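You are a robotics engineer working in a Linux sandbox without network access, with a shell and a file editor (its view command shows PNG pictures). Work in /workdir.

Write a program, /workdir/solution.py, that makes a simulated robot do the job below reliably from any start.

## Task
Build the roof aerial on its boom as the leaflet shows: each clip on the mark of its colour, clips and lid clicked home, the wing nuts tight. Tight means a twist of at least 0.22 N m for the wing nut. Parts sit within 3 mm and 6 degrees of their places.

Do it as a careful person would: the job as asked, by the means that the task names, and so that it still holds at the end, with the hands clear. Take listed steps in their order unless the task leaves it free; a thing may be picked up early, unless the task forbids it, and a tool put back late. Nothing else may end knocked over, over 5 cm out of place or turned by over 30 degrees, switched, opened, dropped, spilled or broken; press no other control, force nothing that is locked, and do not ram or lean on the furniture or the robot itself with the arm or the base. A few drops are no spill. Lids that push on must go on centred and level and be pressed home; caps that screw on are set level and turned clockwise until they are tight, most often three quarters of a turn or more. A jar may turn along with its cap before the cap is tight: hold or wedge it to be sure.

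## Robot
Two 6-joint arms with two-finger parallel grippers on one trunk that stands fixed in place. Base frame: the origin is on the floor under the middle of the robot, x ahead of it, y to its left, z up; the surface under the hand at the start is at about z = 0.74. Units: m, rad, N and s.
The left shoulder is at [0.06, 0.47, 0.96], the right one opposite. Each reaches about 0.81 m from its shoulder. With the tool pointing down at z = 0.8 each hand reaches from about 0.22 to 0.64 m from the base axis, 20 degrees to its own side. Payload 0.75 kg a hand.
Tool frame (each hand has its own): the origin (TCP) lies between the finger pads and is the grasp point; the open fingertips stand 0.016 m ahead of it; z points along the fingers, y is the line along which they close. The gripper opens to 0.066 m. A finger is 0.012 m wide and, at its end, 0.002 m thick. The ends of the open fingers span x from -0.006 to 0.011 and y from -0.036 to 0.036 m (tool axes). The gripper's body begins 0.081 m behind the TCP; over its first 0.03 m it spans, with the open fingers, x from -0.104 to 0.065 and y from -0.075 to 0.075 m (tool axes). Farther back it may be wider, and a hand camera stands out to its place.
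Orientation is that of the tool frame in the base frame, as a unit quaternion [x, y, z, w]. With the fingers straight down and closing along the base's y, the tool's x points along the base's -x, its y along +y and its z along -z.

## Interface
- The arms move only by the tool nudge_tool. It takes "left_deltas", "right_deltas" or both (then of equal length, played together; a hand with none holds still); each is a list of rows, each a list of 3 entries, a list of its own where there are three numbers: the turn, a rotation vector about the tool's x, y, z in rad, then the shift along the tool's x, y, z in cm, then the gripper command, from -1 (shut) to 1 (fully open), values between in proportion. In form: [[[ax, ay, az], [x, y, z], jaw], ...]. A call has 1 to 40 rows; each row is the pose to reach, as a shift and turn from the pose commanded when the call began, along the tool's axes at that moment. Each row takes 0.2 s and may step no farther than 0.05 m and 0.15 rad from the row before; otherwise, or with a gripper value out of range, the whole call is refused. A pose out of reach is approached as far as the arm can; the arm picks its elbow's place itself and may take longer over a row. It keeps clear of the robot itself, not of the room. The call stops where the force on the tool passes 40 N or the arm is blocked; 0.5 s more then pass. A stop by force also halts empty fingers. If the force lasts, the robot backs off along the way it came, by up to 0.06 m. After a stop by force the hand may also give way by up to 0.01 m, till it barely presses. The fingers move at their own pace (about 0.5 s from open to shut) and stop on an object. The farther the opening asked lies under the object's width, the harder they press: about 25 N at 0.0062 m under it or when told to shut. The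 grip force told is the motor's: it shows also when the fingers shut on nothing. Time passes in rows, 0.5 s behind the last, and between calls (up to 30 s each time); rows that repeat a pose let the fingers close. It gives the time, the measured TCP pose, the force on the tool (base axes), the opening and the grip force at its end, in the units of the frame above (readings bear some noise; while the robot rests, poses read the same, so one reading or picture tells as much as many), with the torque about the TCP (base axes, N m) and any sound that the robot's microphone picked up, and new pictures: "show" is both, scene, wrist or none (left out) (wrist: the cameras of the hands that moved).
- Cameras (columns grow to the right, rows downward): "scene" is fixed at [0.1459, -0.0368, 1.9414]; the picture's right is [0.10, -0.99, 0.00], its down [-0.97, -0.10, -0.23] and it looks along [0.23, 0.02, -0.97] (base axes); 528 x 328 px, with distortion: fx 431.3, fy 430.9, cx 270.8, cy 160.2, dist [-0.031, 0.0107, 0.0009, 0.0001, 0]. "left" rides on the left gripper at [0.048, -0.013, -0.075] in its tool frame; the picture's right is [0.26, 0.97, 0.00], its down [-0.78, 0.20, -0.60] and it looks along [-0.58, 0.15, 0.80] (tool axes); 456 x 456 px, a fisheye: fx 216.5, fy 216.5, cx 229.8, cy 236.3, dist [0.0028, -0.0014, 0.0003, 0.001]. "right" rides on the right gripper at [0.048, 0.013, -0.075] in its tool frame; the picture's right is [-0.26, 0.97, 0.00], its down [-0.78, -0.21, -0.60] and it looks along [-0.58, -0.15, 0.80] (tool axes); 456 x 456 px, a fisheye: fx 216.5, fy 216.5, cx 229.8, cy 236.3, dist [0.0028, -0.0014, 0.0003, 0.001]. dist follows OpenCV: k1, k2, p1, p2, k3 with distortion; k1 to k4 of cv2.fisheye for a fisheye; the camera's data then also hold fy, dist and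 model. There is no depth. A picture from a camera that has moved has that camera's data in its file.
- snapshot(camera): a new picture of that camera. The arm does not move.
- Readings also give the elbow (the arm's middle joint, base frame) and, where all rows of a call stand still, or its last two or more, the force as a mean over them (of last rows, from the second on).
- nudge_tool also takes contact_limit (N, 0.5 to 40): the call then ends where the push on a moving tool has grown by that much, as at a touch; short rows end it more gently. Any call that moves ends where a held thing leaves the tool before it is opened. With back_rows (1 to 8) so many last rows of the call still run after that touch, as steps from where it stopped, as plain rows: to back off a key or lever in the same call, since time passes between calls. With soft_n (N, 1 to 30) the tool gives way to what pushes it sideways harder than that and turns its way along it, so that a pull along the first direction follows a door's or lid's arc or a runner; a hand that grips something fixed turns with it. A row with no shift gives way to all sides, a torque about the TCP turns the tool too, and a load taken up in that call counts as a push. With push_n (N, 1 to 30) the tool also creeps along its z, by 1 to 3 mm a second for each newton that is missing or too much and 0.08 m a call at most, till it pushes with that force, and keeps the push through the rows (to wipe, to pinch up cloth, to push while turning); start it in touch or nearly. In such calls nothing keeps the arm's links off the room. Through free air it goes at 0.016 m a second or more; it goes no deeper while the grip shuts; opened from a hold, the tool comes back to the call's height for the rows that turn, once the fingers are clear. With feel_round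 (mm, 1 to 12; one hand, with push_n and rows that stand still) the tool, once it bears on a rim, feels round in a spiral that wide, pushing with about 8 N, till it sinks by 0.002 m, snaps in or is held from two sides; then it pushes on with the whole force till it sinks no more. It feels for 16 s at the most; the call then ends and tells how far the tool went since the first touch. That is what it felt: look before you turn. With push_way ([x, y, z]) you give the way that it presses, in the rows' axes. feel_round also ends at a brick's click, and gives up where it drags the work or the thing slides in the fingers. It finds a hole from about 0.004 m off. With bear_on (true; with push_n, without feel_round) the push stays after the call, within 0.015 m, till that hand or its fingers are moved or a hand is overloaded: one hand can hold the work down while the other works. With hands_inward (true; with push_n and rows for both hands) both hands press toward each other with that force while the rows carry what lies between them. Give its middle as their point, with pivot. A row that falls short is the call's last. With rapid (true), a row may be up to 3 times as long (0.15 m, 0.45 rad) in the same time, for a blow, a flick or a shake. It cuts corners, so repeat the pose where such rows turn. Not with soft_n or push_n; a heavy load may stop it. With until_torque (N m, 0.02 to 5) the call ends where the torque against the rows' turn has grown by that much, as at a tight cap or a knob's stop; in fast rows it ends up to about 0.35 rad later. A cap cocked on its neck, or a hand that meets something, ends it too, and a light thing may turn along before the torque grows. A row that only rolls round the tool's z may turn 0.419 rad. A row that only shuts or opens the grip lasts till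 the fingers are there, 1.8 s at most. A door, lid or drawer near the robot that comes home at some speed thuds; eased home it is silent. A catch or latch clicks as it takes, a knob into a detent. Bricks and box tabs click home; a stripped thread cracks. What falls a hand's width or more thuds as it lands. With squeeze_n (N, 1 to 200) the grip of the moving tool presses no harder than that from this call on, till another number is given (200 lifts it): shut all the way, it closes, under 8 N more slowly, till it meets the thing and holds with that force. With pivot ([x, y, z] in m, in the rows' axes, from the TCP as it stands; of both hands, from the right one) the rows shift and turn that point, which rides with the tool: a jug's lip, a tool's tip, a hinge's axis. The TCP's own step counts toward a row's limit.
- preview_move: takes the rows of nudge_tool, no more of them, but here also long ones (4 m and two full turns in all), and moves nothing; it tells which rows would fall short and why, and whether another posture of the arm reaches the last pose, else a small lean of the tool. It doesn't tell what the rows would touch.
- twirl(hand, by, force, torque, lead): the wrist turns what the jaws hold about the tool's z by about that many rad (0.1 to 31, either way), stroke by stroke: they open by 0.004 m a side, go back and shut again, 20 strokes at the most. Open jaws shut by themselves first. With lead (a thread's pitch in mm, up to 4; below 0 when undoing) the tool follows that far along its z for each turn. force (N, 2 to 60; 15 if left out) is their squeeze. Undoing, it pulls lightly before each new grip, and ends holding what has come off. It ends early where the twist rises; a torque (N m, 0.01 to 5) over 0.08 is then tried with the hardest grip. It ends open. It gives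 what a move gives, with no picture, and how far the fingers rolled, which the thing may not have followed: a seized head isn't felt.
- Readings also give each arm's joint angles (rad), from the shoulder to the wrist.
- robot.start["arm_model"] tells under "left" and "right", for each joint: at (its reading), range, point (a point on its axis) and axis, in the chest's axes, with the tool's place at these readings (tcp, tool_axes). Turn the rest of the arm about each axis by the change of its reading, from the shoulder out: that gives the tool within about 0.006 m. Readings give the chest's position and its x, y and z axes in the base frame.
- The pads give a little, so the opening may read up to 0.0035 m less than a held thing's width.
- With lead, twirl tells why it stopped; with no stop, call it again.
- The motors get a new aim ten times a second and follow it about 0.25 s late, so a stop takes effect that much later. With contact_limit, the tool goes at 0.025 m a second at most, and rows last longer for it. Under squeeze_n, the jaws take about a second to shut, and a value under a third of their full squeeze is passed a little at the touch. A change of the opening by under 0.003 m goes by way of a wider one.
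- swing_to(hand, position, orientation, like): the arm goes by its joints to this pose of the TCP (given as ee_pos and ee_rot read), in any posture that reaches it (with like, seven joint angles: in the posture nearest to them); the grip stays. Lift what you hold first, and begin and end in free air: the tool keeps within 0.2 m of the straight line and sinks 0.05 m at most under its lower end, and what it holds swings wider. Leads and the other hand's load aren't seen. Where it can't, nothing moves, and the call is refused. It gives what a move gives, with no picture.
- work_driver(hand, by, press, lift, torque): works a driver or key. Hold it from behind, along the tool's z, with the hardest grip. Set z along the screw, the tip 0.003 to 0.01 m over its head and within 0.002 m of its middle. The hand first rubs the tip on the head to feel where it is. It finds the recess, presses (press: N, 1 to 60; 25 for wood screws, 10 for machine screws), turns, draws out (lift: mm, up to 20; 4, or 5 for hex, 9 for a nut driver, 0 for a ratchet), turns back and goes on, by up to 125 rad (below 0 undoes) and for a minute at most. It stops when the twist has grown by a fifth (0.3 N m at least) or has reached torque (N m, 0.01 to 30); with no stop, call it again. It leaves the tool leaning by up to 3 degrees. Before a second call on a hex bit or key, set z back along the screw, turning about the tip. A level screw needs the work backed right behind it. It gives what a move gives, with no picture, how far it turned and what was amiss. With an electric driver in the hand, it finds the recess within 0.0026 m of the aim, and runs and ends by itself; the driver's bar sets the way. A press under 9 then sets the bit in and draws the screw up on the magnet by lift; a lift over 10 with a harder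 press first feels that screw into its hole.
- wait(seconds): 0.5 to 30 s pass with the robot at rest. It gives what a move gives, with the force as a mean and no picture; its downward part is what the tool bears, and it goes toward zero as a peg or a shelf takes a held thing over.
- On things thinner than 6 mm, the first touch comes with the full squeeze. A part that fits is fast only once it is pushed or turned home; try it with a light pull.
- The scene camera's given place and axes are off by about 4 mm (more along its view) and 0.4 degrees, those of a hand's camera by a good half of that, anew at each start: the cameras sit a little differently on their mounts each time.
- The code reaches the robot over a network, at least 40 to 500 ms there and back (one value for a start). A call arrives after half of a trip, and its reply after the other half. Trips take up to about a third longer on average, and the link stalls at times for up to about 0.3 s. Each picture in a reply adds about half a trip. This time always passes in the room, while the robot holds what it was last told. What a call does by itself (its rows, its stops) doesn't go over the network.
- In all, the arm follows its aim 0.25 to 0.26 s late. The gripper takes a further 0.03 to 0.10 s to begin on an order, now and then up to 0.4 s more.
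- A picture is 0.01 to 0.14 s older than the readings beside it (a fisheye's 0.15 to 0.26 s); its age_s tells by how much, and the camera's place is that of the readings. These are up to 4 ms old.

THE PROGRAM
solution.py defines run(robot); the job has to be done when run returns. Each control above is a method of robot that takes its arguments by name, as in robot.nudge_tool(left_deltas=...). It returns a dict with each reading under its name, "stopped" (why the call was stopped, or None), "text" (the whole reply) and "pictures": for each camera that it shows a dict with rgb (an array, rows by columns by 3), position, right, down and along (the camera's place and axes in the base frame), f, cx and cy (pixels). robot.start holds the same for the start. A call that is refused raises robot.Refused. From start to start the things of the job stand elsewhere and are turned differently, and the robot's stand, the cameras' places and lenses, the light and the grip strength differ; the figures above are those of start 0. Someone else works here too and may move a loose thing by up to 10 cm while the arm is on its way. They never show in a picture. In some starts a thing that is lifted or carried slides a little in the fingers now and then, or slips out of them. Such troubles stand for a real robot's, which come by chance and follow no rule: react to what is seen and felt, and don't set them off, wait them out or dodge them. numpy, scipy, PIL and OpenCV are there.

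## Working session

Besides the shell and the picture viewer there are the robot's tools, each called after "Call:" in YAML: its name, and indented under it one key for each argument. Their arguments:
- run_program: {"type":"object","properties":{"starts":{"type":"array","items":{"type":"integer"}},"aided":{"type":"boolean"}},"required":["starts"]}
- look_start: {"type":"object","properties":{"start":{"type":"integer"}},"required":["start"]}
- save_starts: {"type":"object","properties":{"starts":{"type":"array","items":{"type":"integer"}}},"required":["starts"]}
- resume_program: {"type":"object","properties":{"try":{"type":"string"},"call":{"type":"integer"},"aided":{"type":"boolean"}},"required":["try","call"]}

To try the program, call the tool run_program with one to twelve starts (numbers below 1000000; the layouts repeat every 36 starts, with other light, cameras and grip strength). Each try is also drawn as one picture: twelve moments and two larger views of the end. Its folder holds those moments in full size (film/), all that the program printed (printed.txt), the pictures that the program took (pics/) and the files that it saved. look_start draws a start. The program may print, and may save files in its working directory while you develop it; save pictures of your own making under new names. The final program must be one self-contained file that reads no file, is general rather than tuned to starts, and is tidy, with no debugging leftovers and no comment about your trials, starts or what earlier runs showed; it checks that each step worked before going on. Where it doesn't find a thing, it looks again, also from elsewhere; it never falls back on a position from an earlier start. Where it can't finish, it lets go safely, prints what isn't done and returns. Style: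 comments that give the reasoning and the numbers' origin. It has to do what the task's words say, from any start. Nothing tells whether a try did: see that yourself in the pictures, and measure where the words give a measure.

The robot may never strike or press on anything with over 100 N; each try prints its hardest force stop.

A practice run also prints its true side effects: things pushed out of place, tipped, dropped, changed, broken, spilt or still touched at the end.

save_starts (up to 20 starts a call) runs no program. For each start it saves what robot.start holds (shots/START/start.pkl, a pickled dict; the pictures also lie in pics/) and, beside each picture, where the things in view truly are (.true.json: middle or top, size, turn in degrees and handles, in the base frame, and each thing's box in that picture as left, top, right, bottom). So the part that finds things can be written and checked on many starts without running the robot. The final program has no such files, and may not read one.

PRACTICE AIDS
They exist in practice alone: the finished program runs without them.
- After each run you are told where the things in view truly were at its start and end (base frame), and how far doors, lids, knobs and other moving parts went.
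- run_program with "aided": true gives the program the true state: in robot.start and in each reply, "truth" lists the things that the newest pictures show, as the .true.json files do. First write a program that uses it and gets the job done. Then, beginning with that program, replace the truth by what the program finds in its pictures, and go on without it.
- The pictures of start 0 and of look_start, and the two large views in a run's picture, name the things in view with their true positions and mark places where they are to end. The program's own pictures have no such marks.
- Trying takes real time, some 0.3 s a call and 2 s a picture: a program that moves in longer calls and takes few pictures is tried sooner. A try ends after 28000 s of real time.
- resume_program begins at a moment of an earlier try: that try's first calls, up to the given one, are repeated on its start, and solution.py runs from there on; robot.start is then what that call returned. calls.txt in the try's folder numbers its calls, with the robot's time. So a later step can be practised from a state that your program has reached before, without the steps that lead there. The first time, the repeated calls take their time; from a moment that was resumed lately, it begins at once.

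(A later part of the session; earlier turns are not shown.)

```bash
cd /workdir; sed -n 1,560p solution.py
```

```text
"""Builds the roof aerial on its boom, in the order of the leaflet.

The arms' own readings are some degrees off, while the pegs and studs allow about a
millimetre. So everything is measured by the hand cameras: a solid model of each part
is fitted to the edges in the pictures, and one Kalman filter keeps the parts' poses
together with the errors of the arms. A part that cannot be taken to its seat with
one grip is set down on a bare patch of the table and taken anew, by either hand.

Poses are 4 x 4 matrices. Lengths are in metres, except in the drawings of the parts.
"""
import collections
import contextlib
import functools
import itertools
import re

import cv2
import numpy as np
from scipy.spatial.transform import Rotation

MM = 0.001
DEGREE = np.pi / 180
TABLE = 0.74


# ---------------------------------------------------------------- poses

inv = np.linalg.inv
norm = np.linalg.norm


def pose(shift=(0, 0, 0), turn=(0, 0, 0)):
    matrix = np.eye(4)
    matrix[:3, :3] = cv2.Rodrigues(np.array(turn, float))[0]
    matrix[:3, 3] = shift
    return matrix


def about_z(angle):
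    return pose(turn=(0, 0, angle))


def raised(matrix, height):
    return pose((0, 0, height)) @ matrix


def apply(matrix, points):
    return points @ matrix[:3, :3].T + matrix[:3, 3]


def apart(first, second):
    return norm(first[:2, 3] - second[:2, 3])


def nudged(matrix, step):
    """The pose moved by a step (shift, then rotation vector) in its own axes."""
    return matrix @ pose(step[:3], step[3:])


def step_between(first, second):
    matrix = inv(first) @ second
    return np.r_[matrix[:3, 3], Rotation.from_matrix(matrix[:3, :3]).as_rotvec()]


def adjoint(matrix):
    """Converts a small step in the pose's own axes into one in the outer frame."""
    axes, origin = matrix[:3, :3], matrix[:3, 3]
    return np.block([[axes, np.cross(origin, axes.T).T], [np.zeros((3, 3)), axes]])


def doubt(millimetres, degrees):
    """Standard deviations of a pose, along and about its own axes."""
    return np.r_[np.ones(3) * millimetres * MM, np.ones(3) * degrees * DEGREE]


FINGERS_DOWN = pose(turn=(0, np.pi, 0))


# ---------------------------------------------------------------- solids

def loft(first, second, paint):
    """A convex solid between two outlines with equally many corners, given in mm."""
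    return np.array(first, float) * MM, np.array(second, float) * MM, paint


def prism(outline, axis, low, high, paint):
    outline = np.array(outline, float)
    return loft(np.insert(outline, axis, low, 1), np.insert(outline, axis, high, 1), paint)


def rectangle(x0, x1, y0, y1, z):
    return [(x0, y0, z), (x1, y0, z), (x1, y1, z), (x0, y1, z)]


def box(x0, x1, y0, y1, z0, z1, paint):
    return loft(rectangle(x0, x1, y0, y1, z0), rectangle(x0, x1, y0, y1, z1), paint)


def rod(start, end, radius, paint):
    along = np.subtract(end, start) / norm(np.subtract(end, start))
    across = np.cross(along, (0, 1, 0) if abs(along[2]) > 0.9 else (0, 0, 1))
    angles = np.arange(16)[:, None] * np.pi / 8
    ring = radius * (np.cos(angles) * across + np.sin(angles) * np.cross(along, across))
    return loft(start + ring, end + ring, paint)


def hole(y, z, radius):
    return rod((0, y, z - 0.1), (0, y, z + 0.02), radius, 'hole')


class Shape:
    """Convex solids, kept as planes (to cast rays) and as edges (to fit pictures)."""

    def __init__(self, solids):
        normals, offsets, starts, ends, faces, firsts = [], [], [], [], [], [0]
        for low, high, _ in solids:
            count, i = len(low), np.arange(len(low))
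            low_next, high_next = np.roll(low, -1, 0), np.roll(high, -1, 0)
            normal = np.vstack([np.cross(low_next - high, high_next - low),
                                np.cross(low[1] - low[0], low[2] - low[0]),
                                np.cross(high[1] - high[0], high[2] - high[0])])
            on_face = np.vstack([(low + high + low_next + high_next) / 4, low[0], high[0]])
            outward = np.sign(((on_face - (low + high).mean(0) / 2) * normal).sum(1))
            normal *= (outward / norm(normal, axis=1))[:, None]
            normals.append(normal)
            offsets.append((normal * on_face).sum(1))
            starts += [low, low, high]
            ends += [high, low_next, high_next]
            faces += [firsts[-1] + np.c_[i, other]
                      for other in ((i - 1) % count, i * 0 + count, i * 0 + count + 1)]
            firsts.append(firsts[-1] + count + 2)
        self.normals, self.offsets = np.vstack(normals), np.concatenate(offsets)
        self.starts, self.ends, self.faces = np.vstack(starts), np.vstack(ends), np.vstack(faces)
        self.firsts = firsts[:-1]
        self.owners = np.repeat(np.arange(len(solids)), np.diff(firsts))
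        self.paints = np.array([solid[2] for solid in solids])
        self.low, self.high = self.starts.min(0), self.starts.max(0)

    def cast(self, origin, rays):
        """The rays that come near: their numbers, and the range, paint and normal they hit."""
        with np.errstate(all='ignore'):
            near, far = np.sort([(self.low - origin) / rays, (self.high - origin) / rays], axis=0)
            chosen = np.flatnonzero(np.maximum(near.max(1), 0) < far.min(1))
            slope = rays[chosen] @ self.normals.T
            ranges = (self.offsets - self.normals @ origin) / slope
        entries = np.where(slope < 0, ranges, -np.inf)
        enter = np.maximum.reduceat(entries, self.firsts, 1)
        leave = np.minimum.reduceat(np.where(slope >= 0, ranges, np.inf), self.firsts, 1)
        enter = np.where((enter < leave) & (enter > 0), enter, np.inf)
        solid = enter.argmin(1)
        face = np.where(self.owners == solid[:, None], entries, -np.inf).argmax(1)
        return chosen, enter.min(1), self.paints[solid], self.normals[face]

    def edges(self, eye):
        """Points, 0.5 mm apart, on the edges facing the eye; their steps; which are creases."""
        facing = (self.normals @ eye > self.offsets)[self.faces]
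        creased = self.normals[self.faces].prod(1).sum(1) < 0.9
        span = self.ends - self.starts
        shown = (facing.sum(1) == 1) | facing.all(1) & creased
        counts = np.round(norm(span, axis=1) / (0.5 * MM)).astype(int) * shown
        edge = np.repeat(np.arange(len(span)), counts)
        along = np.arange(len(edge)) - (np.cumsum(counts) - counts)[edge] + 0.5
        steps = span[edge] / counts[edge, None]
        return self.starts[edge] + steps * along[:, None], steps, creased[edge]


# ---------------------------------------------------------------- the kit
# Drawings in mm, measured in close pictures. Each part is drawn the way it sits on the
# boom: x across the boom, y along it toward the studs, z up from the part's foot. The
# polished rods are drawn as thin as they look, for their flanks mirror the table.

COLOURS = ('red', 'orange', 'yellow', 'green', 'blue', 'purple', 'white')
MARKS = {'black': 60, **{colour: -44 * i for i, colour in enumerate(COLOURS)}}
STUD_TOPS = {264: 75, 180: 75, 122: 66}
SIDES = (1, -1)


def boom_solids():
    solids = [box(-9, 9, -280, 280, 30, 48, 'alloy')]
    solids += [box(-9, 9, s * 280, s * 282, 30, 48, 'black') for s in SIDES]
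    solids += [rod((0, y, 47), (0, y, top), 2.8, 'steel') for y, top in STUD_TOPS.items()]
    for colour, y in MARKS.items():
        solids += [box(s * 3.5, s * 9.1, y - 6, y + 6, 40, 48.1, colour) for s in SIDES]
        solids.append(hole(y, 48, 2))
    return solids


def cradle_solids():
    posts = ((-292, -276), (-161, -147), (88, 102), (262, 292))
    return [box(-22, 22, -292, 292, 0, 10, 'wood')] + [
        box(-18, 18, y0, y1, 10, 42, 'wood') for y0, y1 in posts]


def legs(half_length, paint):
    return [box(s * 9.3, s * 14.4, -half_length, half_length, 0, 12, paint) for s in SIDES]


def director_solids(colour):
    reach = 92 - 4 * COLOURS.index(colour)
    return legs(8, colour) + [box(-14.4, 14.4, -8, 8, 12, 27, colour),
                              rod((-reach, 0, 20.5), (reach, 0, 20.5), 3.3, 'chrome')]


def dipole_solids():
    solids = legs(15, 'black') + [box(-25, 25, -20, 20, 12, 24.5, 'black'),
                                  box(-16, 16, -11, 11, 24, 25.6, 'board')]
    for s in SIDES:
        bend = [(s * (104.5 + 14 * np.sin(a)), s * 14 * np.cos(a), 18.5)
                for a in np.linspace(0, np.pi, 6)]
        course = [(-s * 104.5, s * 14, 18.5)] + bend
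        solids += [rod(a, b, 2.2, 'chrome') for a, b in itertools.pairwise(course)]
        solids += [box(s * 21.4, s * 25, -20, 20, 24, 36, 'black'),
                   box(-25, 25, s * 16.4, s * 20, 24, 36, 'black')]
    return solids


def lid_solids():
    return [box(-25, 25, -20, 20, 6.3, 14.6, 'grey'), box(-21, 21, -16, 16, 0, 6.3, 'grey'),
            rod((0, 0, 14), (0, 0, 25), 4.5, 'chrome')]


def saddle_solids():
    solids = [box(-16, 16, -6, 6, 0, 5.7, 'black')]
    for s in SIDES:
        half = [(s * y, z) for y, z in ((6, 0), (55, 0), (55, 16), (20, 16), (6, 5.7))]
        solids += [prism(half, 0, -16, 16, 'black'), hole(s * 42, 16, 3.2)]
    return solids


def strap_solids():
    solids = [box(-13, 13, -9.1, 9.1, 12, 15, 'brass')]
    for s in SIDES:
        slope = [(s * y, z) for y, z in ((9.1, 15), (20.3, 3), (19.3, 0), (8.1, 12))]
        solids += [prism(slope, 0, -13, 13, 'brass'), hole(s * 42, 3, 3.2),
                   box(-13, 13, s * 19.3, s * 55, 0, 3, 'brass')]
    return solids


def reflector_solids():
    return legs(13, 'black') + [box(-14.4, 14.4, -13, 13, 12, 18, 'black'),
                                box(-150, 150, -13, 13, 18, 21, 'alloy'), hole(0, 21, 3.3)]


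def nut_solids():
    wing = ((5.9, 2.1), (16.5, 10.5), (16.6, 19.1), (14.1, 21.8), (9, 20.3), (5.9, 11.4))
    return [rod((0, 0, 0), (0, 0, 10), 7.6, 'steel'), hole(0, 10, 3)] + [
        prism([(s * y, z) for y, z in wing], 0, -2, 2, 'steel') for s in SIDES]


def finger_solids(opening, sections, paint):
    """Both fingers in the tool frame; a section's y counts outward from the pad."""
    solids = []
    for s in SIDES:
        pad = opening / MM / 2
        outlines = [rectangle(x0, x1, s * (pad + y0), s * (pad + y1), z)
                    for x0, x1, y0, y1, z in sections]
        solids += [loft(a, b, paint) for a, b in itertools.pairwise(outlines)]
    return solids


# The tapered ends as the camera sees them, and a slightly larger cover of the whole finger.
FINGER_ENDS = ((-1.8, 8.2, 0, 2, 15.7), (-21.6, 19.2, 5.5, 26.1, -40))
FINGER_COVER = ((-2.6, 9, -0.6, 2.8, 16.5), (-23, 20.5, 3.5, 27, -40), (-23, 33, 4, 34, -50),
                (-23, 33, 4, 34, -81))


# ---------------------------------------------------------------- arm geometry
# From robot.start["arm_model"]: waist, shoulder and elbow, then a wrist whose three axes
# meet. The left arm counts its rolls the other way round.

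HANDS = {'left': -1, 'right': 1}
UPPER_ARM, FOREARM, HAND_LENGTH = (0.06, 0, 0.30), 0.30, 0.1995
ELBOW_STRAIGHT = np.arctan2(UPPER_ARM[0], UPPER_ARM[2])


def shoulder(hand):
    return np.array([0.06, -0.47 * HANDS[hand], 0.96])


def joint_axes(hand):
    roll, pitch = (0, 0, HANDS[hand]), (0, 1, 0)
    return np.array([roll, pitch, pitch, roll, pitch, roll])


def joint_frames(hand, angles):
    """The frame of each joint; the last one is the tool's."""
    still = (0, 0, 0)
    links = (shoulder(hand), still, UPPER_ARM, (0, 0, FOREARM), still, (0, 0, HAND_LENGTH))
    steps = map(pose, links, joint_axes(hand) * angles[:, None])
    return list(itertools.accumulate(steps, np.matmul))


def tool_pose(hand, angles):
    return joint_frames(hand, angles)[-1]


def joint_twists(hand, angles):
    """Columns: the step that a turn of each joint gives the tool, in the base frame."""
    return np.transpose([adjoint(frame)[:, 3:] @ axis for frame, axis
                         in zip(joint_frames(hand, angles), joint_axes(hand))])


def joint_angles(hand, poses):
    """Elbow-up angles for one tool pose or an array of them; NaN beyond the reach."""
    side, upper = HANDS[hand], norm(UPPER_ARM)
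    wrist = poses[..., :3, 3] - HAND_LENGTH * poses[..., :3, 2] - shoulder(hand)
    x, y, z = np.moveaxis(wrist, -1, 0)
    cosine = (x * x + y * y + z * z - upper ** 2 - FOREARM ** 2) / (2 * upper * FOREARM)
    bend = np.arccos(np.where(abs(cosine) < 1, cosine, np.nan))
    waist = np.arctan2(y, x)
    lean = (np.arctan2(np.hypot(x, y), z)
            - np.arctan2(FOREARM * np.sin(bend), upper + FOREARM * np.cos(bend)))

    def mix(angle, first, second):
        cos, sin = np.cos(angle)[..., None], np.sin(angle)[..., None]
        return cos * first + sin * second, cos * second - sin * first

    # The rows of the tool's orientation as seen from the forearm.
    outward, row_y = mix(waist, poses[..., 0, :3], poses[..., 1, :3])
    row_z, row_x = mix(lean + bend, poses[..., 2, :3], outward)
    return np.stack([side * waist, lean - ELBOW_STRAIGHT, bend + ELBOW_STRAIGHT,
                     side * np.arctan2(row_y[..., 2], row_x[..., 2]),
                     np.arccos(np.clip(row_z[..., 2], -1, 1)),
                     side * np.arctan2(row_z[..., 1], -row_z[..., 0])], -1)


def joint_loads(angles):
    """The arm's own weight on each joint, as about 1 with the arm stretched out."""
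    slope = angles[1] + angles[2]
    hand = np.sin(slope + angles[4])
    elbow = np.sin(slope) + 0.2 * hand
    return np.array([0, (1.8 * np.sin(angles[1] + ELBOW_STRAIGHT) + elbow) / 2.3, elbow,
                     0, hand, 0])


# ---------------------------------------------------------------- pictures
# A pixel's tone is (brightness, red against blue, green against both), in logarithms and
# counted from the table's tone, which takes out the light and the camera's colour cast.
# Each paint has its middle tone and its spread, sampled under many lights.

PAINTS = {
    'table': ((-0.1, 0.02, 0), (0.9, 0.17, 0.07)),
    'red': ((-0.3, 0.62, -0.43), (1.5, 0.55, 0.22)),
    'orange': ((0, 0.92, 0.07), (1.3, 0.52, 0.17)),
    'yellow': ((0.1, 0.80, 0.46), (1.3, 0.75, 0.26)),
    'green': ((-0.3, -0.58, 0.56), (1.4, 0.45, 0.30)),
    'blue': ((-0.3, -1.35, -0.09), (1.4, 0.55, 0.22)),
    'purple': ((-0.1, -0.70, -0.49), (1.4, 0.42, 0.27)),
    'white': ((0.6, -0.38, 0.01), (0.65, 0.20, 0.10)),
    'alloy': ((0.75, -0.50, 0), (0.65, 0.25, 0.10)),
    'chrome': ((0.6, -0.45, 0), (0.7, 0.25, 0.10)),
    'grey': ((0.3, -0.48, 0), (0.5, 0.20, 0.10)),
    'steel': ((0.2, -0.42, 0), (0.7, 0.25, 0.10)),
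    'black': ((-0.8, -0.42, -0.01), (0.85, 0.27, 0.12)),
    'board': ((-0.5, -0.60, 0.36), (1.0, 0.35, 0.22)),
    'brass': ((0.15, 0.10, 0.21), (0.8, 0.42, 0.11)),
}
MIRRORS = ('alloy', 'brass')
WOOD_HUE = (0.51, 0.01)
IMAGE_CIRCLE = 230
FIT_FLOOR = doubt(0.3, 0.15)
EDGE_ERROR = 0.3 * MM


def sample(image, pixels, how=cv2.INTER_LINEAR):
    return cv2.remap(image, pixels.astype(np.float32), None, how)


def cast(scene, rays):
    """Range, paint and normal of what camera rays hit among (shape, pose) pairs."""
    ranges = np.full(len(rays), np.inf)
    paints = np.full(len(rays), '', 'U8')
    normals = np.zeros((len(rays), 3))
    for shape, place in scene:
        chosen, reach, paint, normal = shape.cast(inv(place)[:3, 3], rays @ place[:3, :3])
        nearer = reach < ranges[chosen]
        chosen = chosen[nearer]
        ranges[chosen], paints[chosen] = reach[nearer], paint[nearer]
        normals[chosen] = normal[nearer] @ place[:3, :3].T
    return ranges, paints, normals


class View:
    """One picture of a hand's fisheye camera, with the readings that go with it."""

    def __init__(self, arm, picture):
        self.arm, self.angles, self.opening = arm, arm.angles, arm.opening
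        self.focal = np.float32([picture['f'], picture['fy']])
        self.centre = np.float32([picture['cx'], picture['cy']])
        self.bulge = np.float32([*picture['dist'][::-1], 1])
        self.rgb = cv2.GaussianBlur(picture['rgb'].astype(np.float32), (0, 0), 0.6)
        self.fingers = Shape(finger_solids(self.opening, FINGER_COVER, 'finger'))
        red, green, blue = cv2.split(np.log(self.rgb + 8))
        self.raw = cv2.merge([(red + green + blue) / 3, red - blue, green - (red + blue) / 2])
        arm.wood_hues.append(self.middle_tone(WOOD_HUE, (0.22, 0.12))[1:])

    def middle_tone(self, hue, spread):
        alike = (abs(self.raw[..., 1:] - hue) < spread).all(2)
        return np.median(self.raw[alike | ~alike.any()], axis=0)

    def tones(self):
        # The hue is pooled over the camera's pictures, as a tan wall may fill a single one.
        hue = np.median(self.arm.wood_hues, axis=0)
        return self.raw - np.r_[self.middle_tone(hue, (0.1, 0.04))[0], hue]

    def unhidden(self):
        """1 for the pixels that look past the fingers, else 0; cast at every fourth."""
        rows, columns = np.mgrid[2:self.rgb.shape[0]:4, 2:self.rgb.shape[1]:4]
        pixels = np.c_[columns.ravel(), rows.ravel()]
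        ranges, _, _ = cast([(self.fingers, inv(self.arm.camera.local))], self.rays(pixels))
        free = np.float32(np.isinf(ranges) & self.shows(pixels)).reshape(rows.shape)
        return cv2.resize(cv2.erode(free, None), self.rgb.shape[1::-1])

    def past(self, points):
        """1 for the pixels that look past a cloud of points, else 0."""
        pixels, free = self.project(points), np.ones(self.rgb.shape[:2], np.float32)
        free[tuple(pixels[self.shows(pixels), ::-1].astype(int).T)] = 0
        return cv2.erode(free, np.ones((7, 7)))

    def project(self, points):
        x, y, z = np.moveaxis(points, -1, 0)
        radius = np.hypot(x, y) + 1e-12
        angle = np.arctan2(radius, z)
        scale = angle * np.polyval(self.bulge, angle * angle) / radius
        return points[..., :2] * scale[..., None] * self.focal + self.centre

    def rays(self, pixels):
        flat = (pixels - self.centre) / self.focal
        angle = radius = norm(flat, axis=1) + 1e-12
        for _ in range(3):
            angle = radius / np.polyval(self.bulge, angle * angle)
        return np.c_[flat * (np.sin(angle) / radius)[:, None], np.cos(angle)]

    def shows(self, pixels):
        inside = ((pixels > 4) & (pixels < np.array(self.rgb.shape[1::-1]) - 5)).all(-1)
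        return inside & (norm(pixels - self.centre, axis=-1) < IMAGE_CIRCLE)

    def likeness(self, paint):
        """From 0 to 1 for each pixel: how much it looks like the paint."""
        middle, spread = np.float32(PAINTS[paint])
        return 1 / (1 + (((self.tones - middle) / spread) ** 2 @ np.ones(3, np.float32)) ** 2)


def camera_pose(view):
    return view.arm.hand.pose_at(view.angles) @ view.arm.camera.local


class Outline:
    """Points on those edges of a shape that a view should show, with the paint each side."""

    def __init__(self, view, shape, place, others):
        self.view = view
        points, steps, sharp = shape.edges(inv(place)[:3, 3])
        pixels = view.project(apply(place, points))
        along = view.project(apply(place, points + steps)) - pixels
        length = norm(along, axis=1) + 1e-9
        # A point every 2.5 pixels: nearer ones would only repeat each other.
        kept = (np.diff(np.cumsum(np.r_[0, length]) // 2.5) > 0) & view.shows(pixels)
        points, pixels, sharp = points[kept], pixels[kept], sharp[kept]
        across = (along / length[:, None])[kept, ::-1] * (1, -1)
        seen = apply(place, points)
        depth = norm(seen, axis=1)
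        rays = np.vstack([seen / depth[:, None], view.rays(pixels - across),
                          view.rays(pixels + across)])
        ranges, paints, normals = cast([(shape, place)] + others, rays)
        ranges, paints = ranges.reshape(3, -1), paints.reshape(3, -1)[1:]
        normals = normals.reshape(3, -1, 3)[1:]
        hidden = ((ranges[0] < depth - 0.4 * MM) | (ranges.min(0) < depth - 6 * MM)
                  | (paints == 'finger').any(0))
        # The cradle looks like the table, and so do the metal flanks that mirror it.
        flanks = normals @ camera_pose(view)[2, :3] < 0.3
        paints[(paints == 'wood') | np.isin(paints, MIRRORS) & flanks] = ''
        creased = (normals.prod(0).sum(1) < 0.9) & ~np.isin(paints[0], ('', 'chrome'))
        kept = ~hidden & ((paints[0] != paints[1]) | creased)
        self.points, self.across, self.paints = points[kept], across[kept], paints[:, kept]
        # How wide a polished rod looks depends on the light, so its flanks count little.
        self.worth = np.where((self.paints == 'chrome').any(0) & ~sharp[kept], 0.08, 1)

    def pixels(self, place):
        return self.view.project(apply(place, self.points))

    def flow(self, place):
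        """How each point moves in the picture for each component of a step of the shape."""
        moved = [self.pixels(nudged(place, 1e-6 * unit)) for unit in np.eye(6)]
        return np.stack(moved - self.pixels(place), -1) * 1e6

    def contrast(self, pixels, blur):
        """For each row of pixel places: how well the paints change there as drawn."""
        score, total = np.zeros(len(pixels)), 1e-9
        paints = sorted(PAINTS.keys() & set(self.paints.ravel()))
        for paint, worth in itertools.product(paints, np.unique(self.worth)):
            side = (self.paints[1] == paint) * 1 - (self.paints[0] == paint)
            chosen = np.flatnonzero(side * (self.worth == worth))
            if len(chosen):
                # By the root of their number, so that small marks count beside long edges.
                weight = np.sqrt(worth * len(chosen))
                chosen = chosen[::len(chosen) // 100 + 1]
                image = cv2.GaussianBlur(self.view.likeness(paint), (0, 0), 0.7 * blur)
                inward = (self.across * side[:, None])[chosen] * (blur + 0.5)
                score += weight * (sample(image, pixels[:, chosen] + inward)
                                   - sample(image, pixels[:, chosen] - inward)).mean(1)
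                total += weight
        return score / total

    def gaps(self, place, spread):
        """How far across each point the likeliest edge lies, and how strong that is."""
        offsets = np.arange(-np.ceil(2 * spread) - 1, np.ceil(2 * spread) + 1.1, 0.5)
        line = self.pixels(place)[:, None] + self.across[:, None] * offsets[:, None]
        along = self.across[:, None, ::-1] * (1, -1)
        profile = sum(sample(self.view.rgb, line + k * along, cv2.INTER_CUBIC) for k in (-1, 0, 1))
        slope = norm(profile[:, 2:] - profile[:, :-2], axis=2) / 3
        before, here, after, offsets = slope[:, :-2], slope[:, 1:-1], slope[:, 2:], offsets[2:-2]
        peaks = np.where((here >= before) & (here >= after), here, 0)
        best = (np.minimum(peaks, 30) * np.exp(-0.5 * (offsets / spread) ** 2)).argmax(1)
        rows = np.arange(len(best))
        before, here, after = before[rows, best], peaks[rows, best], after[rows, best]
        summit = np.clip((before - after) / np.minimum(before - 2 * here + after, -1e-6), -1, 1)
        return offsets[best] + 0.25 * summit, here


def match_paints(outline, place, covariance):
    """Searches the likely poses, from coarse to fine, for the one whose paints fit best."""
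    chance = np.random.default_rng(0)
    flow, stiffness = outline.flow(place), inv(covariance)
    best, spread = np.zeros(6), covariance
    for _ in range(6):
        sway = np.sqrt(np.einsum('nij,jk,nik->n', flow, spread, flow).mean())
        if sway < 1:
            break
        steps = best + chance.normal(size=(int(np.clip(200 * sway, 500, 5000)), 6)) @ (
            np.linalg.cholesky(spread).T)
        steps[0] = best
        turns = Rotation.from_rotvec(steps[:, 3:]).as_matrix()
        points = outline.points @ turns.transpose(0, 2, 1) + steps[:, None, :3]
        score = outline.contrast(outline.view.project(apply(place, points)),
                                 np.clip(sway / 4, 1, 4))
        score *= np.exp(-0.01 * ((steps @ stiffness) * steps).sum(1))
        leaders = steps[np.argsort(-score)[:20]]
        best = leaders[0]
        spread = (leaders - best).T @ (leaders - best) / 40 + 0.02 * spread
    return nudged(place, best)


class Fit:
    """A shape's pose in the camera's frame, fitted to a view from an uncertain guess."""

    def __init__(self, view, shape, guess, covariance, others):
        self.support = self.contrast = 0
        # The few edges left of a shape that is mostly hidden would fit almost anywhere.
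        span = view.focal[0] * norm(shape.high - shape.low) / norm(guess[:3, 3])
        enough = np.clip(0.6 * span, 15, 55)
        outline = Outline(view, shape, guess, others)
        self.hidden = len(outline.points) < enough
        if self.hidden:
            return
        place = match_paints(outline, guess, covariance)
        outline = Outline(view, shape, place, others)
        if len(outline.points) < 0.8 * enough:
```

```bash
cd /workdir; sed -n 561,1100p solution.py
```

```text
            return
        stiffness = inv(covariance)
        for spread in (2, 1.5, 1, 1):
            gaps, strength = outline.gaps(place, spread)
            slopes = np.einsum('ni,nij->nj', outline.across, outline.flow(place))
            step = step_between(guess, place)
            wanted = gaps + slopes @ step
            for _ in range(4):
                # Faint edges count less, and those far from the others' verdict hardly at all.
                weight = (np.minimum(strength / 12, 1) / (1 + (gaps / spread) ** 2) / spread) ** 2
                weight *= outline.worth
                self.information = slopes.T @ (slopes * weight[:, None])
                self.pull = slopes.T @ (weight * wanted)
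                step = np.linalg.solve(self.information + stiffness, self.pull)
                gaps = wanted - slopes @ step
            place = nudged(guess, step)
        # The drawings are good to about 0.5 mm, which is over a pixel from close by.
        slack = max(1, 0.5 * MM * view.focal[0] / norm(place[:3, 3]))
        self.support = np.average((abs(gaps) < slack) & (strength > 5), weights=outline.worth)
        self.contrast = outline.contrast(outline.pixels(place)[None], 1)[0]
        self.outline, self.place = outline, place

    @property
    def floor(self):
        """The covariance that is left however sharp the edges are.

        Glare and blur make a shape look a little larger or smaller, and so nearer or farther.
        """
        points, worth = self.outline.points, self.outline.worth
        sight = np.average(points, 0, worth) - inv(self.place)[:3, 3]
        size = np.sqrt(np.cov(points.T, aweights=worth).trace())
        in_depth = np.r_[sight * EDGE_ERROR / size, 0, 0, 0]
        return np.diag(FIT_FLOOR ** 2) + np.outer(in_depth, in_depth)

    @property
    def score(self):
        return self.support + self.contrast

    @property
    def good(self):
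        return self.support > 0.5 and self.contrast > 0.1 and self.score > 0.8


# ---------------------------------------------------------------- what is believed

class Belief:
    """A Kalman filter over the errors of both arms and the poses of all things."""

    def __init__(self):
        self.values, self.covariance = np.zeros(0), np.zeros((0, 0))

    def add(self, deviations):
        count = len(deviations)
        slot = slice(len(self.values), len(self.values) + count)
        self.values = np.pad(self.values, (0, count))
        self.covariance = np.pad(self.covariance, (0, count))
        self.fade(slot, deviations)
        return slot

    def fade(self, slot, deviations, kept=0.0):
        """Forgets what was learnt about some values, all of it or all but a share."""
        self.values[slot] *= kept
        self.covariance[slot] *= kept
        self.covariance[:, slot] *= kept
        self.loosen(slot, np.sqrt(1 - kept ** 2) * np.array(deviations))

    def loosen(self, slot, deviations):
        self.covariance[slot, slot] += np.diag(np.square(deviations))

    def spread(self, slopes):
        return slopes @ self.covariance @ slopes.T

    def learn(self, slopes, fit):
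        spread = self.spread(slopes) + fit.floor
        gain = self.covariance @ slopes.T @ inv(np.eye(6) + fit.information @ spread)
        self.values += gain @ fit.pull
        self.covariance -= gain @ fit.information @ (slopes @ self.covariance)
        self.covariance = (self.covariance + self.covariance.T) / 2


class Frame:
    """An uncertain pose that rides on another frame, on a hand or on the room (None)."""

    def __init__(self, belief):
        self.belief, self.slot = belief, belief.add(np.zeros(6))
        self.carrier, self.anchor = None, np.eye(4)

    def put(self, carrier, anchor, deviations):
        self.carrier, self.anchor = carrier, anchor
        self.belief.fade(self.slot, deviations)

    def loosen(self, deviations):
        self.belief.loosen(self.slot, deviations)

    @property
    def local(self):
        return nudged(self.anchor, self.belief.values[self.slot])

    @property
    def pose(self):
        return self.carrier.pose @ self.local if self.carrier else self.local

    def slopes(self):
        """How the pose moves in the base frame with each value of the belief."""
        slopes = self.carrier.slopes() if self.carrier else np.zeros((6, len(self.belief.values)))
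        slopes[:, self.slot] += adjoint(self.pose)
        return slopes


class TrueHand:
    """Where a hand truly is, given its joint readings and what is known of their errors."""

    # In rad for each joint, from pictures of known things: a fixed offset, bending under
    # the arm's weight, a rest that changes with the posture, and the encoders' steps.
    OFFSET = (0.015, 0.015, 0.015, 0.04, 0.04, 0.04)
    BENDING = (0, 0.01, 0.01, 0, 0.01, 0)
    WANDER = (0.001, 0.001, 0.0015, 0.003, 0.003, 0.003)
    ROUNDING = (0.0006,) * 6

    def __init__(self, belief, name, angles):
        self.belief, self.name, self.angles = belief, name, angles
        self.offset, self.bending = belief.add(self.OFFSET), belief.add(self.BENDING)
        self.wander, self.rounding = belief.add(self.WANDER), belief.add(self.ROUNDING)
        self.mount = Frame(belief)
        self.mount.put(None, pose(shoulder(name)), doubt(4, 0.3))

    def read(self, angles):
        travel = norm(angles - self.angles)
        if travel > 0:
            self.belief.fade(self.wander, self.WANDER, kept=np.exp(-travel / 0.8))
            self.belief.fade(self.rounding, self.ROUNDING)
        self.angles = angles

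    def errors(self, angles):
        values = self.belief.values
        return (values[self.offset] + values[self.bending] * joint_loads(angles)
                + values[self.wander] + values[self.rounding])

    @property
    def stand(self):
        return self.mount.pose @ inv(self.mount.anchor)

    def pose_at(self, angles):
        return self.stand @ tool_pose(self.name, angles + self.errors(angles))

    @property
    def pose(self):
        return self.pose_at(self.angles)

    def rough_angles(self, targets):
        return joint_angles(self.name, inv(self.stand) @ targets) - self.belief.values[self.offset]

    def angles_for(self, target):
        """The readings at which the hand truly has the target pose."""
        true = joint_angles(self.name, inv(self.stand) @ target)
        return true - self.errors(true - self.errors(true))

    def slopes(self):
        slopes = self.mount.slopes()
        twists = joint_twists(self.name, self.angles + self.errors(self.angles))
        slopes[:, self.offset] = slopes[:, self.wander] = slopes[:, self.rounding] = twists
        slopes[:, self.bending] = twists * joint_loads(self.angles)
        return slopes


# ---------------------------------------------------------------- moving an arm

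class Setback(Exception):
    """A step did not go as meant; the part is to be looked for and tried anew."""


WIDE_OPEN = 0.066
# For each joint, measured by small moves and pushes: by how much it misses a step as it
# breaks loose (rad), and how stiff it is (N m a rad).
SCATTER = np.array([1.5, 3.5, 3.5, 3, 3, 3]) / 1000
STIFFNESS = np.array([300, 340, 300, 80, 85, 20])


class Arm:
    """Moves one arm by its joints, making up for their sag and friction."""

    def __init__(self, robot, name, belief):
        self.robot, self.name = robot, name
        self.take_readings(robot.start)
        self.hand = TrueHand(belief, name, self.angles)
        # Which way each joint last went, and by how much a touch holds it back.
        self.ways, self.behind = np.zeros((2, 6))
        self.asked_opening = WIDE_OPEN
        self.held = self.grip = None
        self.clicked = self.popped = False
        self.wood_hues = []
        picture = robot.start['pictures'][name]
        axes = np.transpose([picture['right'], picture['down'], picture['along']])
        told = pose(picture['position'], Rotation.from_matrix(axes).as_rotvec())
        self.camera = Frame(belief)
        self.camera.put(self.hand, inv(tool_pose(name, self.angles)) @ told, doubt((2, 2, 4), 0.3))

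    def take_readings(self, reply):
        # The third of the seven angles belongs to no joint.
        self.angles = np.delete(reply[self.name + '_joint angles'], 2)
        self.opening = reply[self.name + '_grip_width']
        self.force = np.array(reply[self.name + '_contact_force'])
        self.torque = np.array(reply[self.name + '_torque'])

    def aim(self, angles, ways):
        """The pose to command so that joints coming these ways stop at these angles.

        Measured by moving to and fro: each joint stops short by its friction, and the
        shoulder and the elbow also sag under their load (rad).
        """
        load = joint_loads(angles)[1]
        friction = np.array([0.0017, 0.006 + 0.012 * load, 0.0047, 0.0015, 0.0022, 0.0018])
        sag = np.array([0, 0.025 * load, 0.005, 0, 0, 0])
        return tool_pose(self.name, angles - sag + friction * ways)

    def course(self, waypoints, pace):
        """Commanded poses through joint waypoints, the first being the present one."""
        here, self.behind = self.angles + self.behind, np.zeros(6)
        aims = [self.aim(here, self.ways)]
        for goal in waypoints:
            # Under half a step of the encoders a joint is as near as it can be told.
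            moving = abs(goal - here) > 0.0008
            goal = np.where(moving, goal, here)
            self.ways = np.where(moving, np.sign(goal - here), self.ways)
            fine = [self.aim(angles, self.ways) for angles in np.linspace(here, goal, 9)]
            steps = np.array([step_between(a, b) for a, b in itertools.pairwise(fine)])
            rows = 8 * max(norm(steps[:, :3], axis=1).max() / pace,
                           norm(steps[:, 3:], axis=1).max() / 0.135)
            if norm(step_between(aims[-1], fine[0])) > 0.002:
                aims.append(fine[0])
            aims += [self.aim(angles, self.ways)
                     for angles in np.linspace(here, goal, int(rows) + 2)[1:]]
            here = goal
        return aims

    def play(self, aims, **options):
        """Sends commanded poses as rows, 40 to a call, and gives why they stopped if they did."""
        jaw = 2 * self.asked_opening / WIDE_OPEN - 1
        for first in range(0, len(aims) - 1, 40):
            steps = [step_between(aims[first], aim) for aim in aims[first + 1:first + 41]]
            rows = [[step[3:].tolist(), (step[:3] * 100).tolist(), jaw] for step in steps]
            try:
                reply = self.robot.nudge_tool(**{self.name + '_deltas': rows}, **options)
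            except self.robot.Refused as reason:
                raise Setback(reason) from None
            self.take_readings(reply)
            self.hand.read(self.angles)
            for sound in re.findall('snap|click|pop', str(reply.get('heard'))):
                # A clip snaps as it goes home, and pops as it comes off.
                self.clicked = sound != 'pop'
                self.popped |= sound == 'pop'
            if reply['stopped']:
                self.ways, self.behind = np.zeros((2, 6))
                return reply['stopped']
        return None

    def follow(self, waypoints, pace=0.04):
        if np.isnan(waypoints).any():
            raise Setback('out of reach')
        aims = self.course(waypoints, pace)
        stopped = self.play(aims + aims[-1:])
        if self.held and self.shut_on_nothing:
            raise Setback('it slipped out of the fingers')
        if stopped:
            raise Setback(stopped)

    def line(self, start, target):
        """Joint waypoints, 15 mm apart at most, along a straight line of the true hand."""
        step = step_between(start, target)
        shares = np.linspace(0, 1, int(norm(step[:3]) / 0.015) + 2)[1:]
        return [self.hand.angles_for(nudged(start, share * step)) for share in shares]

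    def slide(self, target, pace=0.01):
        self.follow(self.line(self.hand.pose, target), pace)

    def levers(self):
        """Columns: how each joint shifts and turns the hand, in the base's axes."""
        return adjoint(pose(-self.hand.pose[:3, 3])) @ joint_twists(self.name, self.angles)

    def settle(self, target, within=doubt((0.9, 0.9, 2), 1.2)):
        """Goes straight to a pose in free air and corrects what the joints fell short by."""
        self.slide(target)
        came = self.ways
        for _ in range(8):
            miss = adjoint(pose(-target[:3, 3]) @ target) @ step_between(self.hand.pose, target)
            if norm(miss / within) < 1:
                break
            # Every joint that moves adds its scatter, twice over if it turns back, so only
            # those move that are worth it.
            choices = []
            for chosen in itertools.product((0, 1), repeat=6):
                levers = self.levers() * chosen / within[:, None]
                turns = np.linalg.lstsq(levers, miss / within, rcond=None)[0]
                scatter = norm(levers * SCATTER * np.sqrt(1 + (turns * came < 0)))
                left = np.hypot(norm(levers @ turns - miss / within), scatter)
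                choices.append((left, turns))
            self.follow([self.angles + min(choices[1:], key=lambda choice: choice[0])[1]])

    def lower(self, farthest):
        """Goes straight down till the hand trails its command by 5 mm, a push of some 10 N."""
        start = self.hand.pose
        for depth in np.arange(4 * MM, farthest, 4 * MM):
            # Sticking joints trail that far too, but then the force reads under 4 N.
            if -self.levers()[2] @ self.behind > (5 if self.force[2] > 4 else 10) * MM:
                break
            here = self.hand.pose
            # A joint that sticks in the first step puts the hand 2 mm aside; the second mends that.
            if depth < 10 * MM:
                here = raised(start, (here - start)[2, 3])
            asked = self.hand.angles_for(raised(here, -4 * MM)) + self.behind
            self.follow([asked], 0.01)
            self.behind = asked - self.angles

    def rub(self, shift):
        """Keeps the push and spirals in on a point so far aside, for a peg to find its hole.

        The wrist alone does this, as it has the least friction.
        """
        asked, wrist = self.angles + self.behind, self.levers()[[0, 1, 5], 3:]
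        circles = [shift + radius * np.array([np.cos(i * np.pi / 4), np.sin(i * np.pi / 4)])
                   for i, radius in enumerate(np.linspace(3 * MM, 0, 33))]
        course = [asked] + [asked + np.r_[0, 0, 0, np.linalg.solve(wrist, (x, y, 0))]
                            for x, y in circles]
        first = self.aim(asked, self.ways)
        self.ways = self.ways * (1, 1, 1, 0, 0, 0)
        if not self.play([first] + [self.aim(angles, self.ways) for angles in course]):
            self.behind = course[-1] - self.angles

    def push_to_click(self, steps):
        """Asks the springy joints for 5 N more a step, keeping short of the 40 N stop."""
        for _ in range(steps):
            if self.clicked or self.force[2] > 30:
                break
            before = self.angles + self.behind
            asked = before - 5 * self.levers()[2] / STIFFNESS
            if self.play([self.aim(angles, self.ways) for angles in (before, asked, asked)]):
                break
            self.behind = asked - self.angles

    def ease(self, kept=0.0):
        """Keeps a share of the push. With none, each joint is left amid its friction."""
        before = self.aim(self.angles + self.behind, self.ways)
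        self.ways, self.behind = self.ways * bool(kept), self.behind * kept
        self.play([before] + [self.aim(self.angles + self.behind, self.ways)] * 2)

    def roll(self, angle, pace, **options):
        """Turns the last joint alone, clockwise from above, and gives why it stopped if it did."""
        turns = np.linspace(0, angle, int(abs(angle) / pace) + 2)
        self.ways[5] = np.sign(angle) * HANDS[self.name]
        return self.play([about_z(turn) for turn in turns], **options)

    @property
    def rolled(self):
        return self.angles[5] * HANDS[self.name]

    def set_opening(self, opening):
        self.asked_opening = float(np.clip(opening, 0, WIDE_OPEN))
        # A stop halts the fingers too, so the order is then given once more.
        if self.play([np.eye(4)] * 5):
            self.play([np.eye(4)] * 5)

    @property
    def shut_on_nothing(self):
        return self.opening < 1 * MM

    def view(self):
        return View(self, self.robot.snapshot(camera=self.name)['pictures'][self.name])


# ---------------------------------------------------------------- the table and its things

CELL = 2 * MM
GRID = np.moveaxis(np.mgrid[0.15:0.95:CELL, -0.85:0.95:CELL], 0, -1)
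UPRIGHT = np.eye(4)
PROPPED_UP = doubt(3, 8)
TRUNK_FRONT, TRUNK_HEIGHT = 0.195, 0.17


def cells(points):
    """Index into maps of the table; points beyond it get its border."""
    counts = [np.rint((points[..., axis] - GRID[0, 0, axis]) / CELL) for axis in (0, 1)]
    return tuple(count.clip(0, size - 1).astype(int) for count, size in zip(counts, GRID.shape))


def widened(image, by):
    size = 2 * round(by / CELL) + 1
    return cv2.dilate(np.float32(image), cv2.getStructuringElement(cv2.MORPH_ELLIPSE, (size, size)))


class Thing(Frame):
    def __init__(self, belief, name, solids):
        super().__init__(belief)
        self.name, self.shape = name, Shape(solids)
        self.found = False
        sides = [pose(turn=np.radians(turn)) for turn in
                 ((0, 0, 0), (180, 0, 0), (90, 0, 0), (-90, 0, 0), (0, 90, 0), (0, -90, 0))]
        self.skin = np.vstack([apply(inv(side), self.top_view(side)[0]) for side in sides])

    @property
    def surface(self):
        return apply(self.pose, self.skin)

    def top_view(self, lean):
        """Points 1.3 mm apart on its upper side when it lies so, and their paints."""
        corners = apply(lean, self.shape.starts)
        low, high, eye = corners.min(0) + 0.1 * MM, corners.max(0), np.array([0, 0, 50])
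        rays = np.mgrid[low[0]:high[0]:1.3 * MM, low[1]:high[1]:1.3 * MM, 0:1].reshape(3, -1).T
        rays -= eye
        ranges, paints, _ = cast([(self.shape, pose(-eye) @ lean)], rays)
        hit = np.isfinite(ranges)
        return eye + rays[hit] * ranges[hit, None], paints[hit]


def stencils(top, paints):
    """A mask for each paint of a top view, and one for the ring of table around it."""
    half = int(norm(top[:, :2], axis=1).max() / CELL) + 8
    index = np.rint(top[:, :2] / CELL).astype(int) + half
    masks = {paint: np.zeros((2 * half + 1,) * 2, np.float32) for paint in set(paints)}
    for paint, mask in masks.items():
        mask[tuple(index[paints == paint].T)] = 1
    whole = sum(masks.values()) > 0
    masks['table'] = widened(whole, 12 * MM) - widened(whole, 6 * MM)
    return {paint: mask / mask.sum() for paint, mask in masks.items()}


def sightings(view, points):
    """The pixels of a map of points, and their worth: slanting looks smear and hide things."""
    camera = np.float32(camera_pose(view))
    rays = np.float32(points) - camera[:3, 3]
    pixels = view.project(rays @ camera[:3, :3])
    steepness = rays[..., 2] ** 2 / (rays ** 2 @ np.ones(3, np.float32))
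    return pixels, sample(view.unhidden, pixels) * steepness ** 6


def best_views(views, place):
    return sorted(views, key=lambda view: -sightings(view, [[place[:3, 3]]])[1].item())


def plan_view(views, paint, height, ground=GRID, masks=None):
    """How much the level at this height looks like the paint, seen from above."""
    total, weights = np.zeros(ground.shape[:2], np.float32), 1e-3
    level = np.insert(ground, 2, TABLE + height, -1)
    for view in views:
        pixels, weight = sightings(view, level)
        if masks:
            weight *= sample(masks[view], pixels)
        total, weights = total + weight * sample(view.likeness(paint), pixels), weights + weight
    return total / weights


class Room:
    """The things on the table, as far as the pictures have shown them."""

    def __init__(self, belief, parts):
        self.belief, self.parts = belief, parts
        self.boom = Thing(belief, 'boom', boom_solids() + cradle_solids())
        self.bench = np.zeros(GRID.shape[:2], bool)
        self.standing = np.zeros(GRID.shape[:2], np.float32)
        self.overhanging = np.float32(GRID[..., 0] < TRUNK_FRONT) * TRUNK_HEIGHT

    def things(self, but=None):
        return [thing for thing in [self.boom] + self.parts if thing.found and thing is not but]

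    def taken(self, margin, but=None):
        """A map of the cells on which known things lie."""
        covered = np.zeros(GRID.shape[:2])
        for thing in self.things(but):
            if not thing.carrier:
                covered[cells(thing.surface)] = 1
        return widened(covered, margin) > 0

    def fit(self, view, thing, moved_by=0):
        """Fits a thing to a view, and gives how the fit hangs on the belief."""
        camera = view.arm.camera
        view.arm.hand.read(view.angles)
        seen_from = inv(camera.pose)
        slopes = adjoint(inv(thing.pose)) @ (thing.slopes() - camera.slopes())
        others = [(other.shape, seen_from @ other.pose) for other in self.things(but=thing)]
        others.append((view.fingers, inv(camera.local)))
        # It searches wider than the filter believes, lest one bad fit lock out good ones.
        spread = 2 * self.belief.spread(slopes) + np.diag((2 * FIT_FLOOR) ** 2 + moved_by ** 2)
        return Fit(view, thing.shape, seen_from @ thing.pose, spread, others), slopes

    def observe(self, view, things, leeways=()):
        """Learns from where a view shows these things, and gives their fits."""
        fits = {}
        for thing in things:
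            fits[thing], slopes = self.fit(view, thing)
            moved_by = np.zeros(6)
            for leeway in leeways:
                # A thing is taken to have moved only if that explains the picture clearly better.
                wider, _ = self.fit(view, thing, leeway)
                if wider.good and wider.score > (fits[thing].score + 0.1) * fits[thing].good:
                    fits[thing], moved_by = wider, leeway
            if fits[thing].good:
                thing.loosen(moved_by)
                self.belief.learn(slopes, fits[thing])
        view.arm.hand.read(view.arm.angles)
        return fits

    def observe_fingers(self, arm, views):
        """The fingers' outline tells how the camera truly sits on the hand."""
        slopes = adjoint(inv(arm.hand.pose)) @ (arm.hand.slopes() - arm.camera.slopes())

        def fit_fingers(view):
            ends = Shape(finger_solids(view.opening, FINGER_ENDS, 'black'))
            roots = Shape(finger_solids(view.opening, FINGER_COVER[1:], 'finger'))
            guess = inv(arm.camera.local)
            return Fit(view, ends, guess, 2 * self.belief.spread(slopes), [(roots, guess)])

        # The clearest view goes first, as it narrows the search in the others.
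        own = [view for view in views if view.arm is arm]
        for view in sorted(own, key=lambda view: -fit_fingers(view).support)[:4]:
            if (fit := fit_fingers(view)).good:
                self.belief.learn(slopes, fit)

    def likely_places(self, thing, views, leans, count, ground=GRID, slack=0):
        """Scores and poses on the table whose top view looks like the thing, the best first."""
        free = np.float32(~self.taken(4 * MM, but=thing)[cells(ground)])
        furniture = np.dstack([GRID, TABLE + self.standing])[self.standing > 0]
        known = np.vstack([furniture] + [other.surface for other in self.things(but=thing)])
        looks_like = functools.partial(plan_view, views, ground=ground, masks={
            view: view.past(apply(inv(camera_pose(view)), known)) for view in views})
        best, chosen, tried = np.zeros(free.shape), np.zeros(free.shape, int), []
        for lean in leans:
            top, paints = thing.top_view(lean)
            plans = {paint: looks_like(paint, top[paints == paint, 2].mean())
                     for paint in PAINTS.keys() & set(paints)}
            plans = {paint: widened(free * plan, slack) for paint, plan in plans.items()}
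            table = np.maximum(looks_like('table', top[:, 2].mean()), 1 - free)
            # An upright part looks the same after half a turn.
            circle = 180 if abs(lean[2, 2]) > 0.99 and thing is not self.boom else 360
            for turn in map(about_z, np.arange(0, circle, 5) * DEGREE):
                masks = stencils(apply(turn, top), paints)
                shares = [np.maximum(cv2.filter2D(plan, -1, masks[paint] - masks['table']), 0.02)
                          for paint, plan in plans.items()]
                score = np.prod(shares, axis=0) ** (1 / len(shares))
                score *= cv2.filter2D(table, -1, masks['table'])
                chosen[score > best] = len(tried)
                tried.append(turn @ lean)
```

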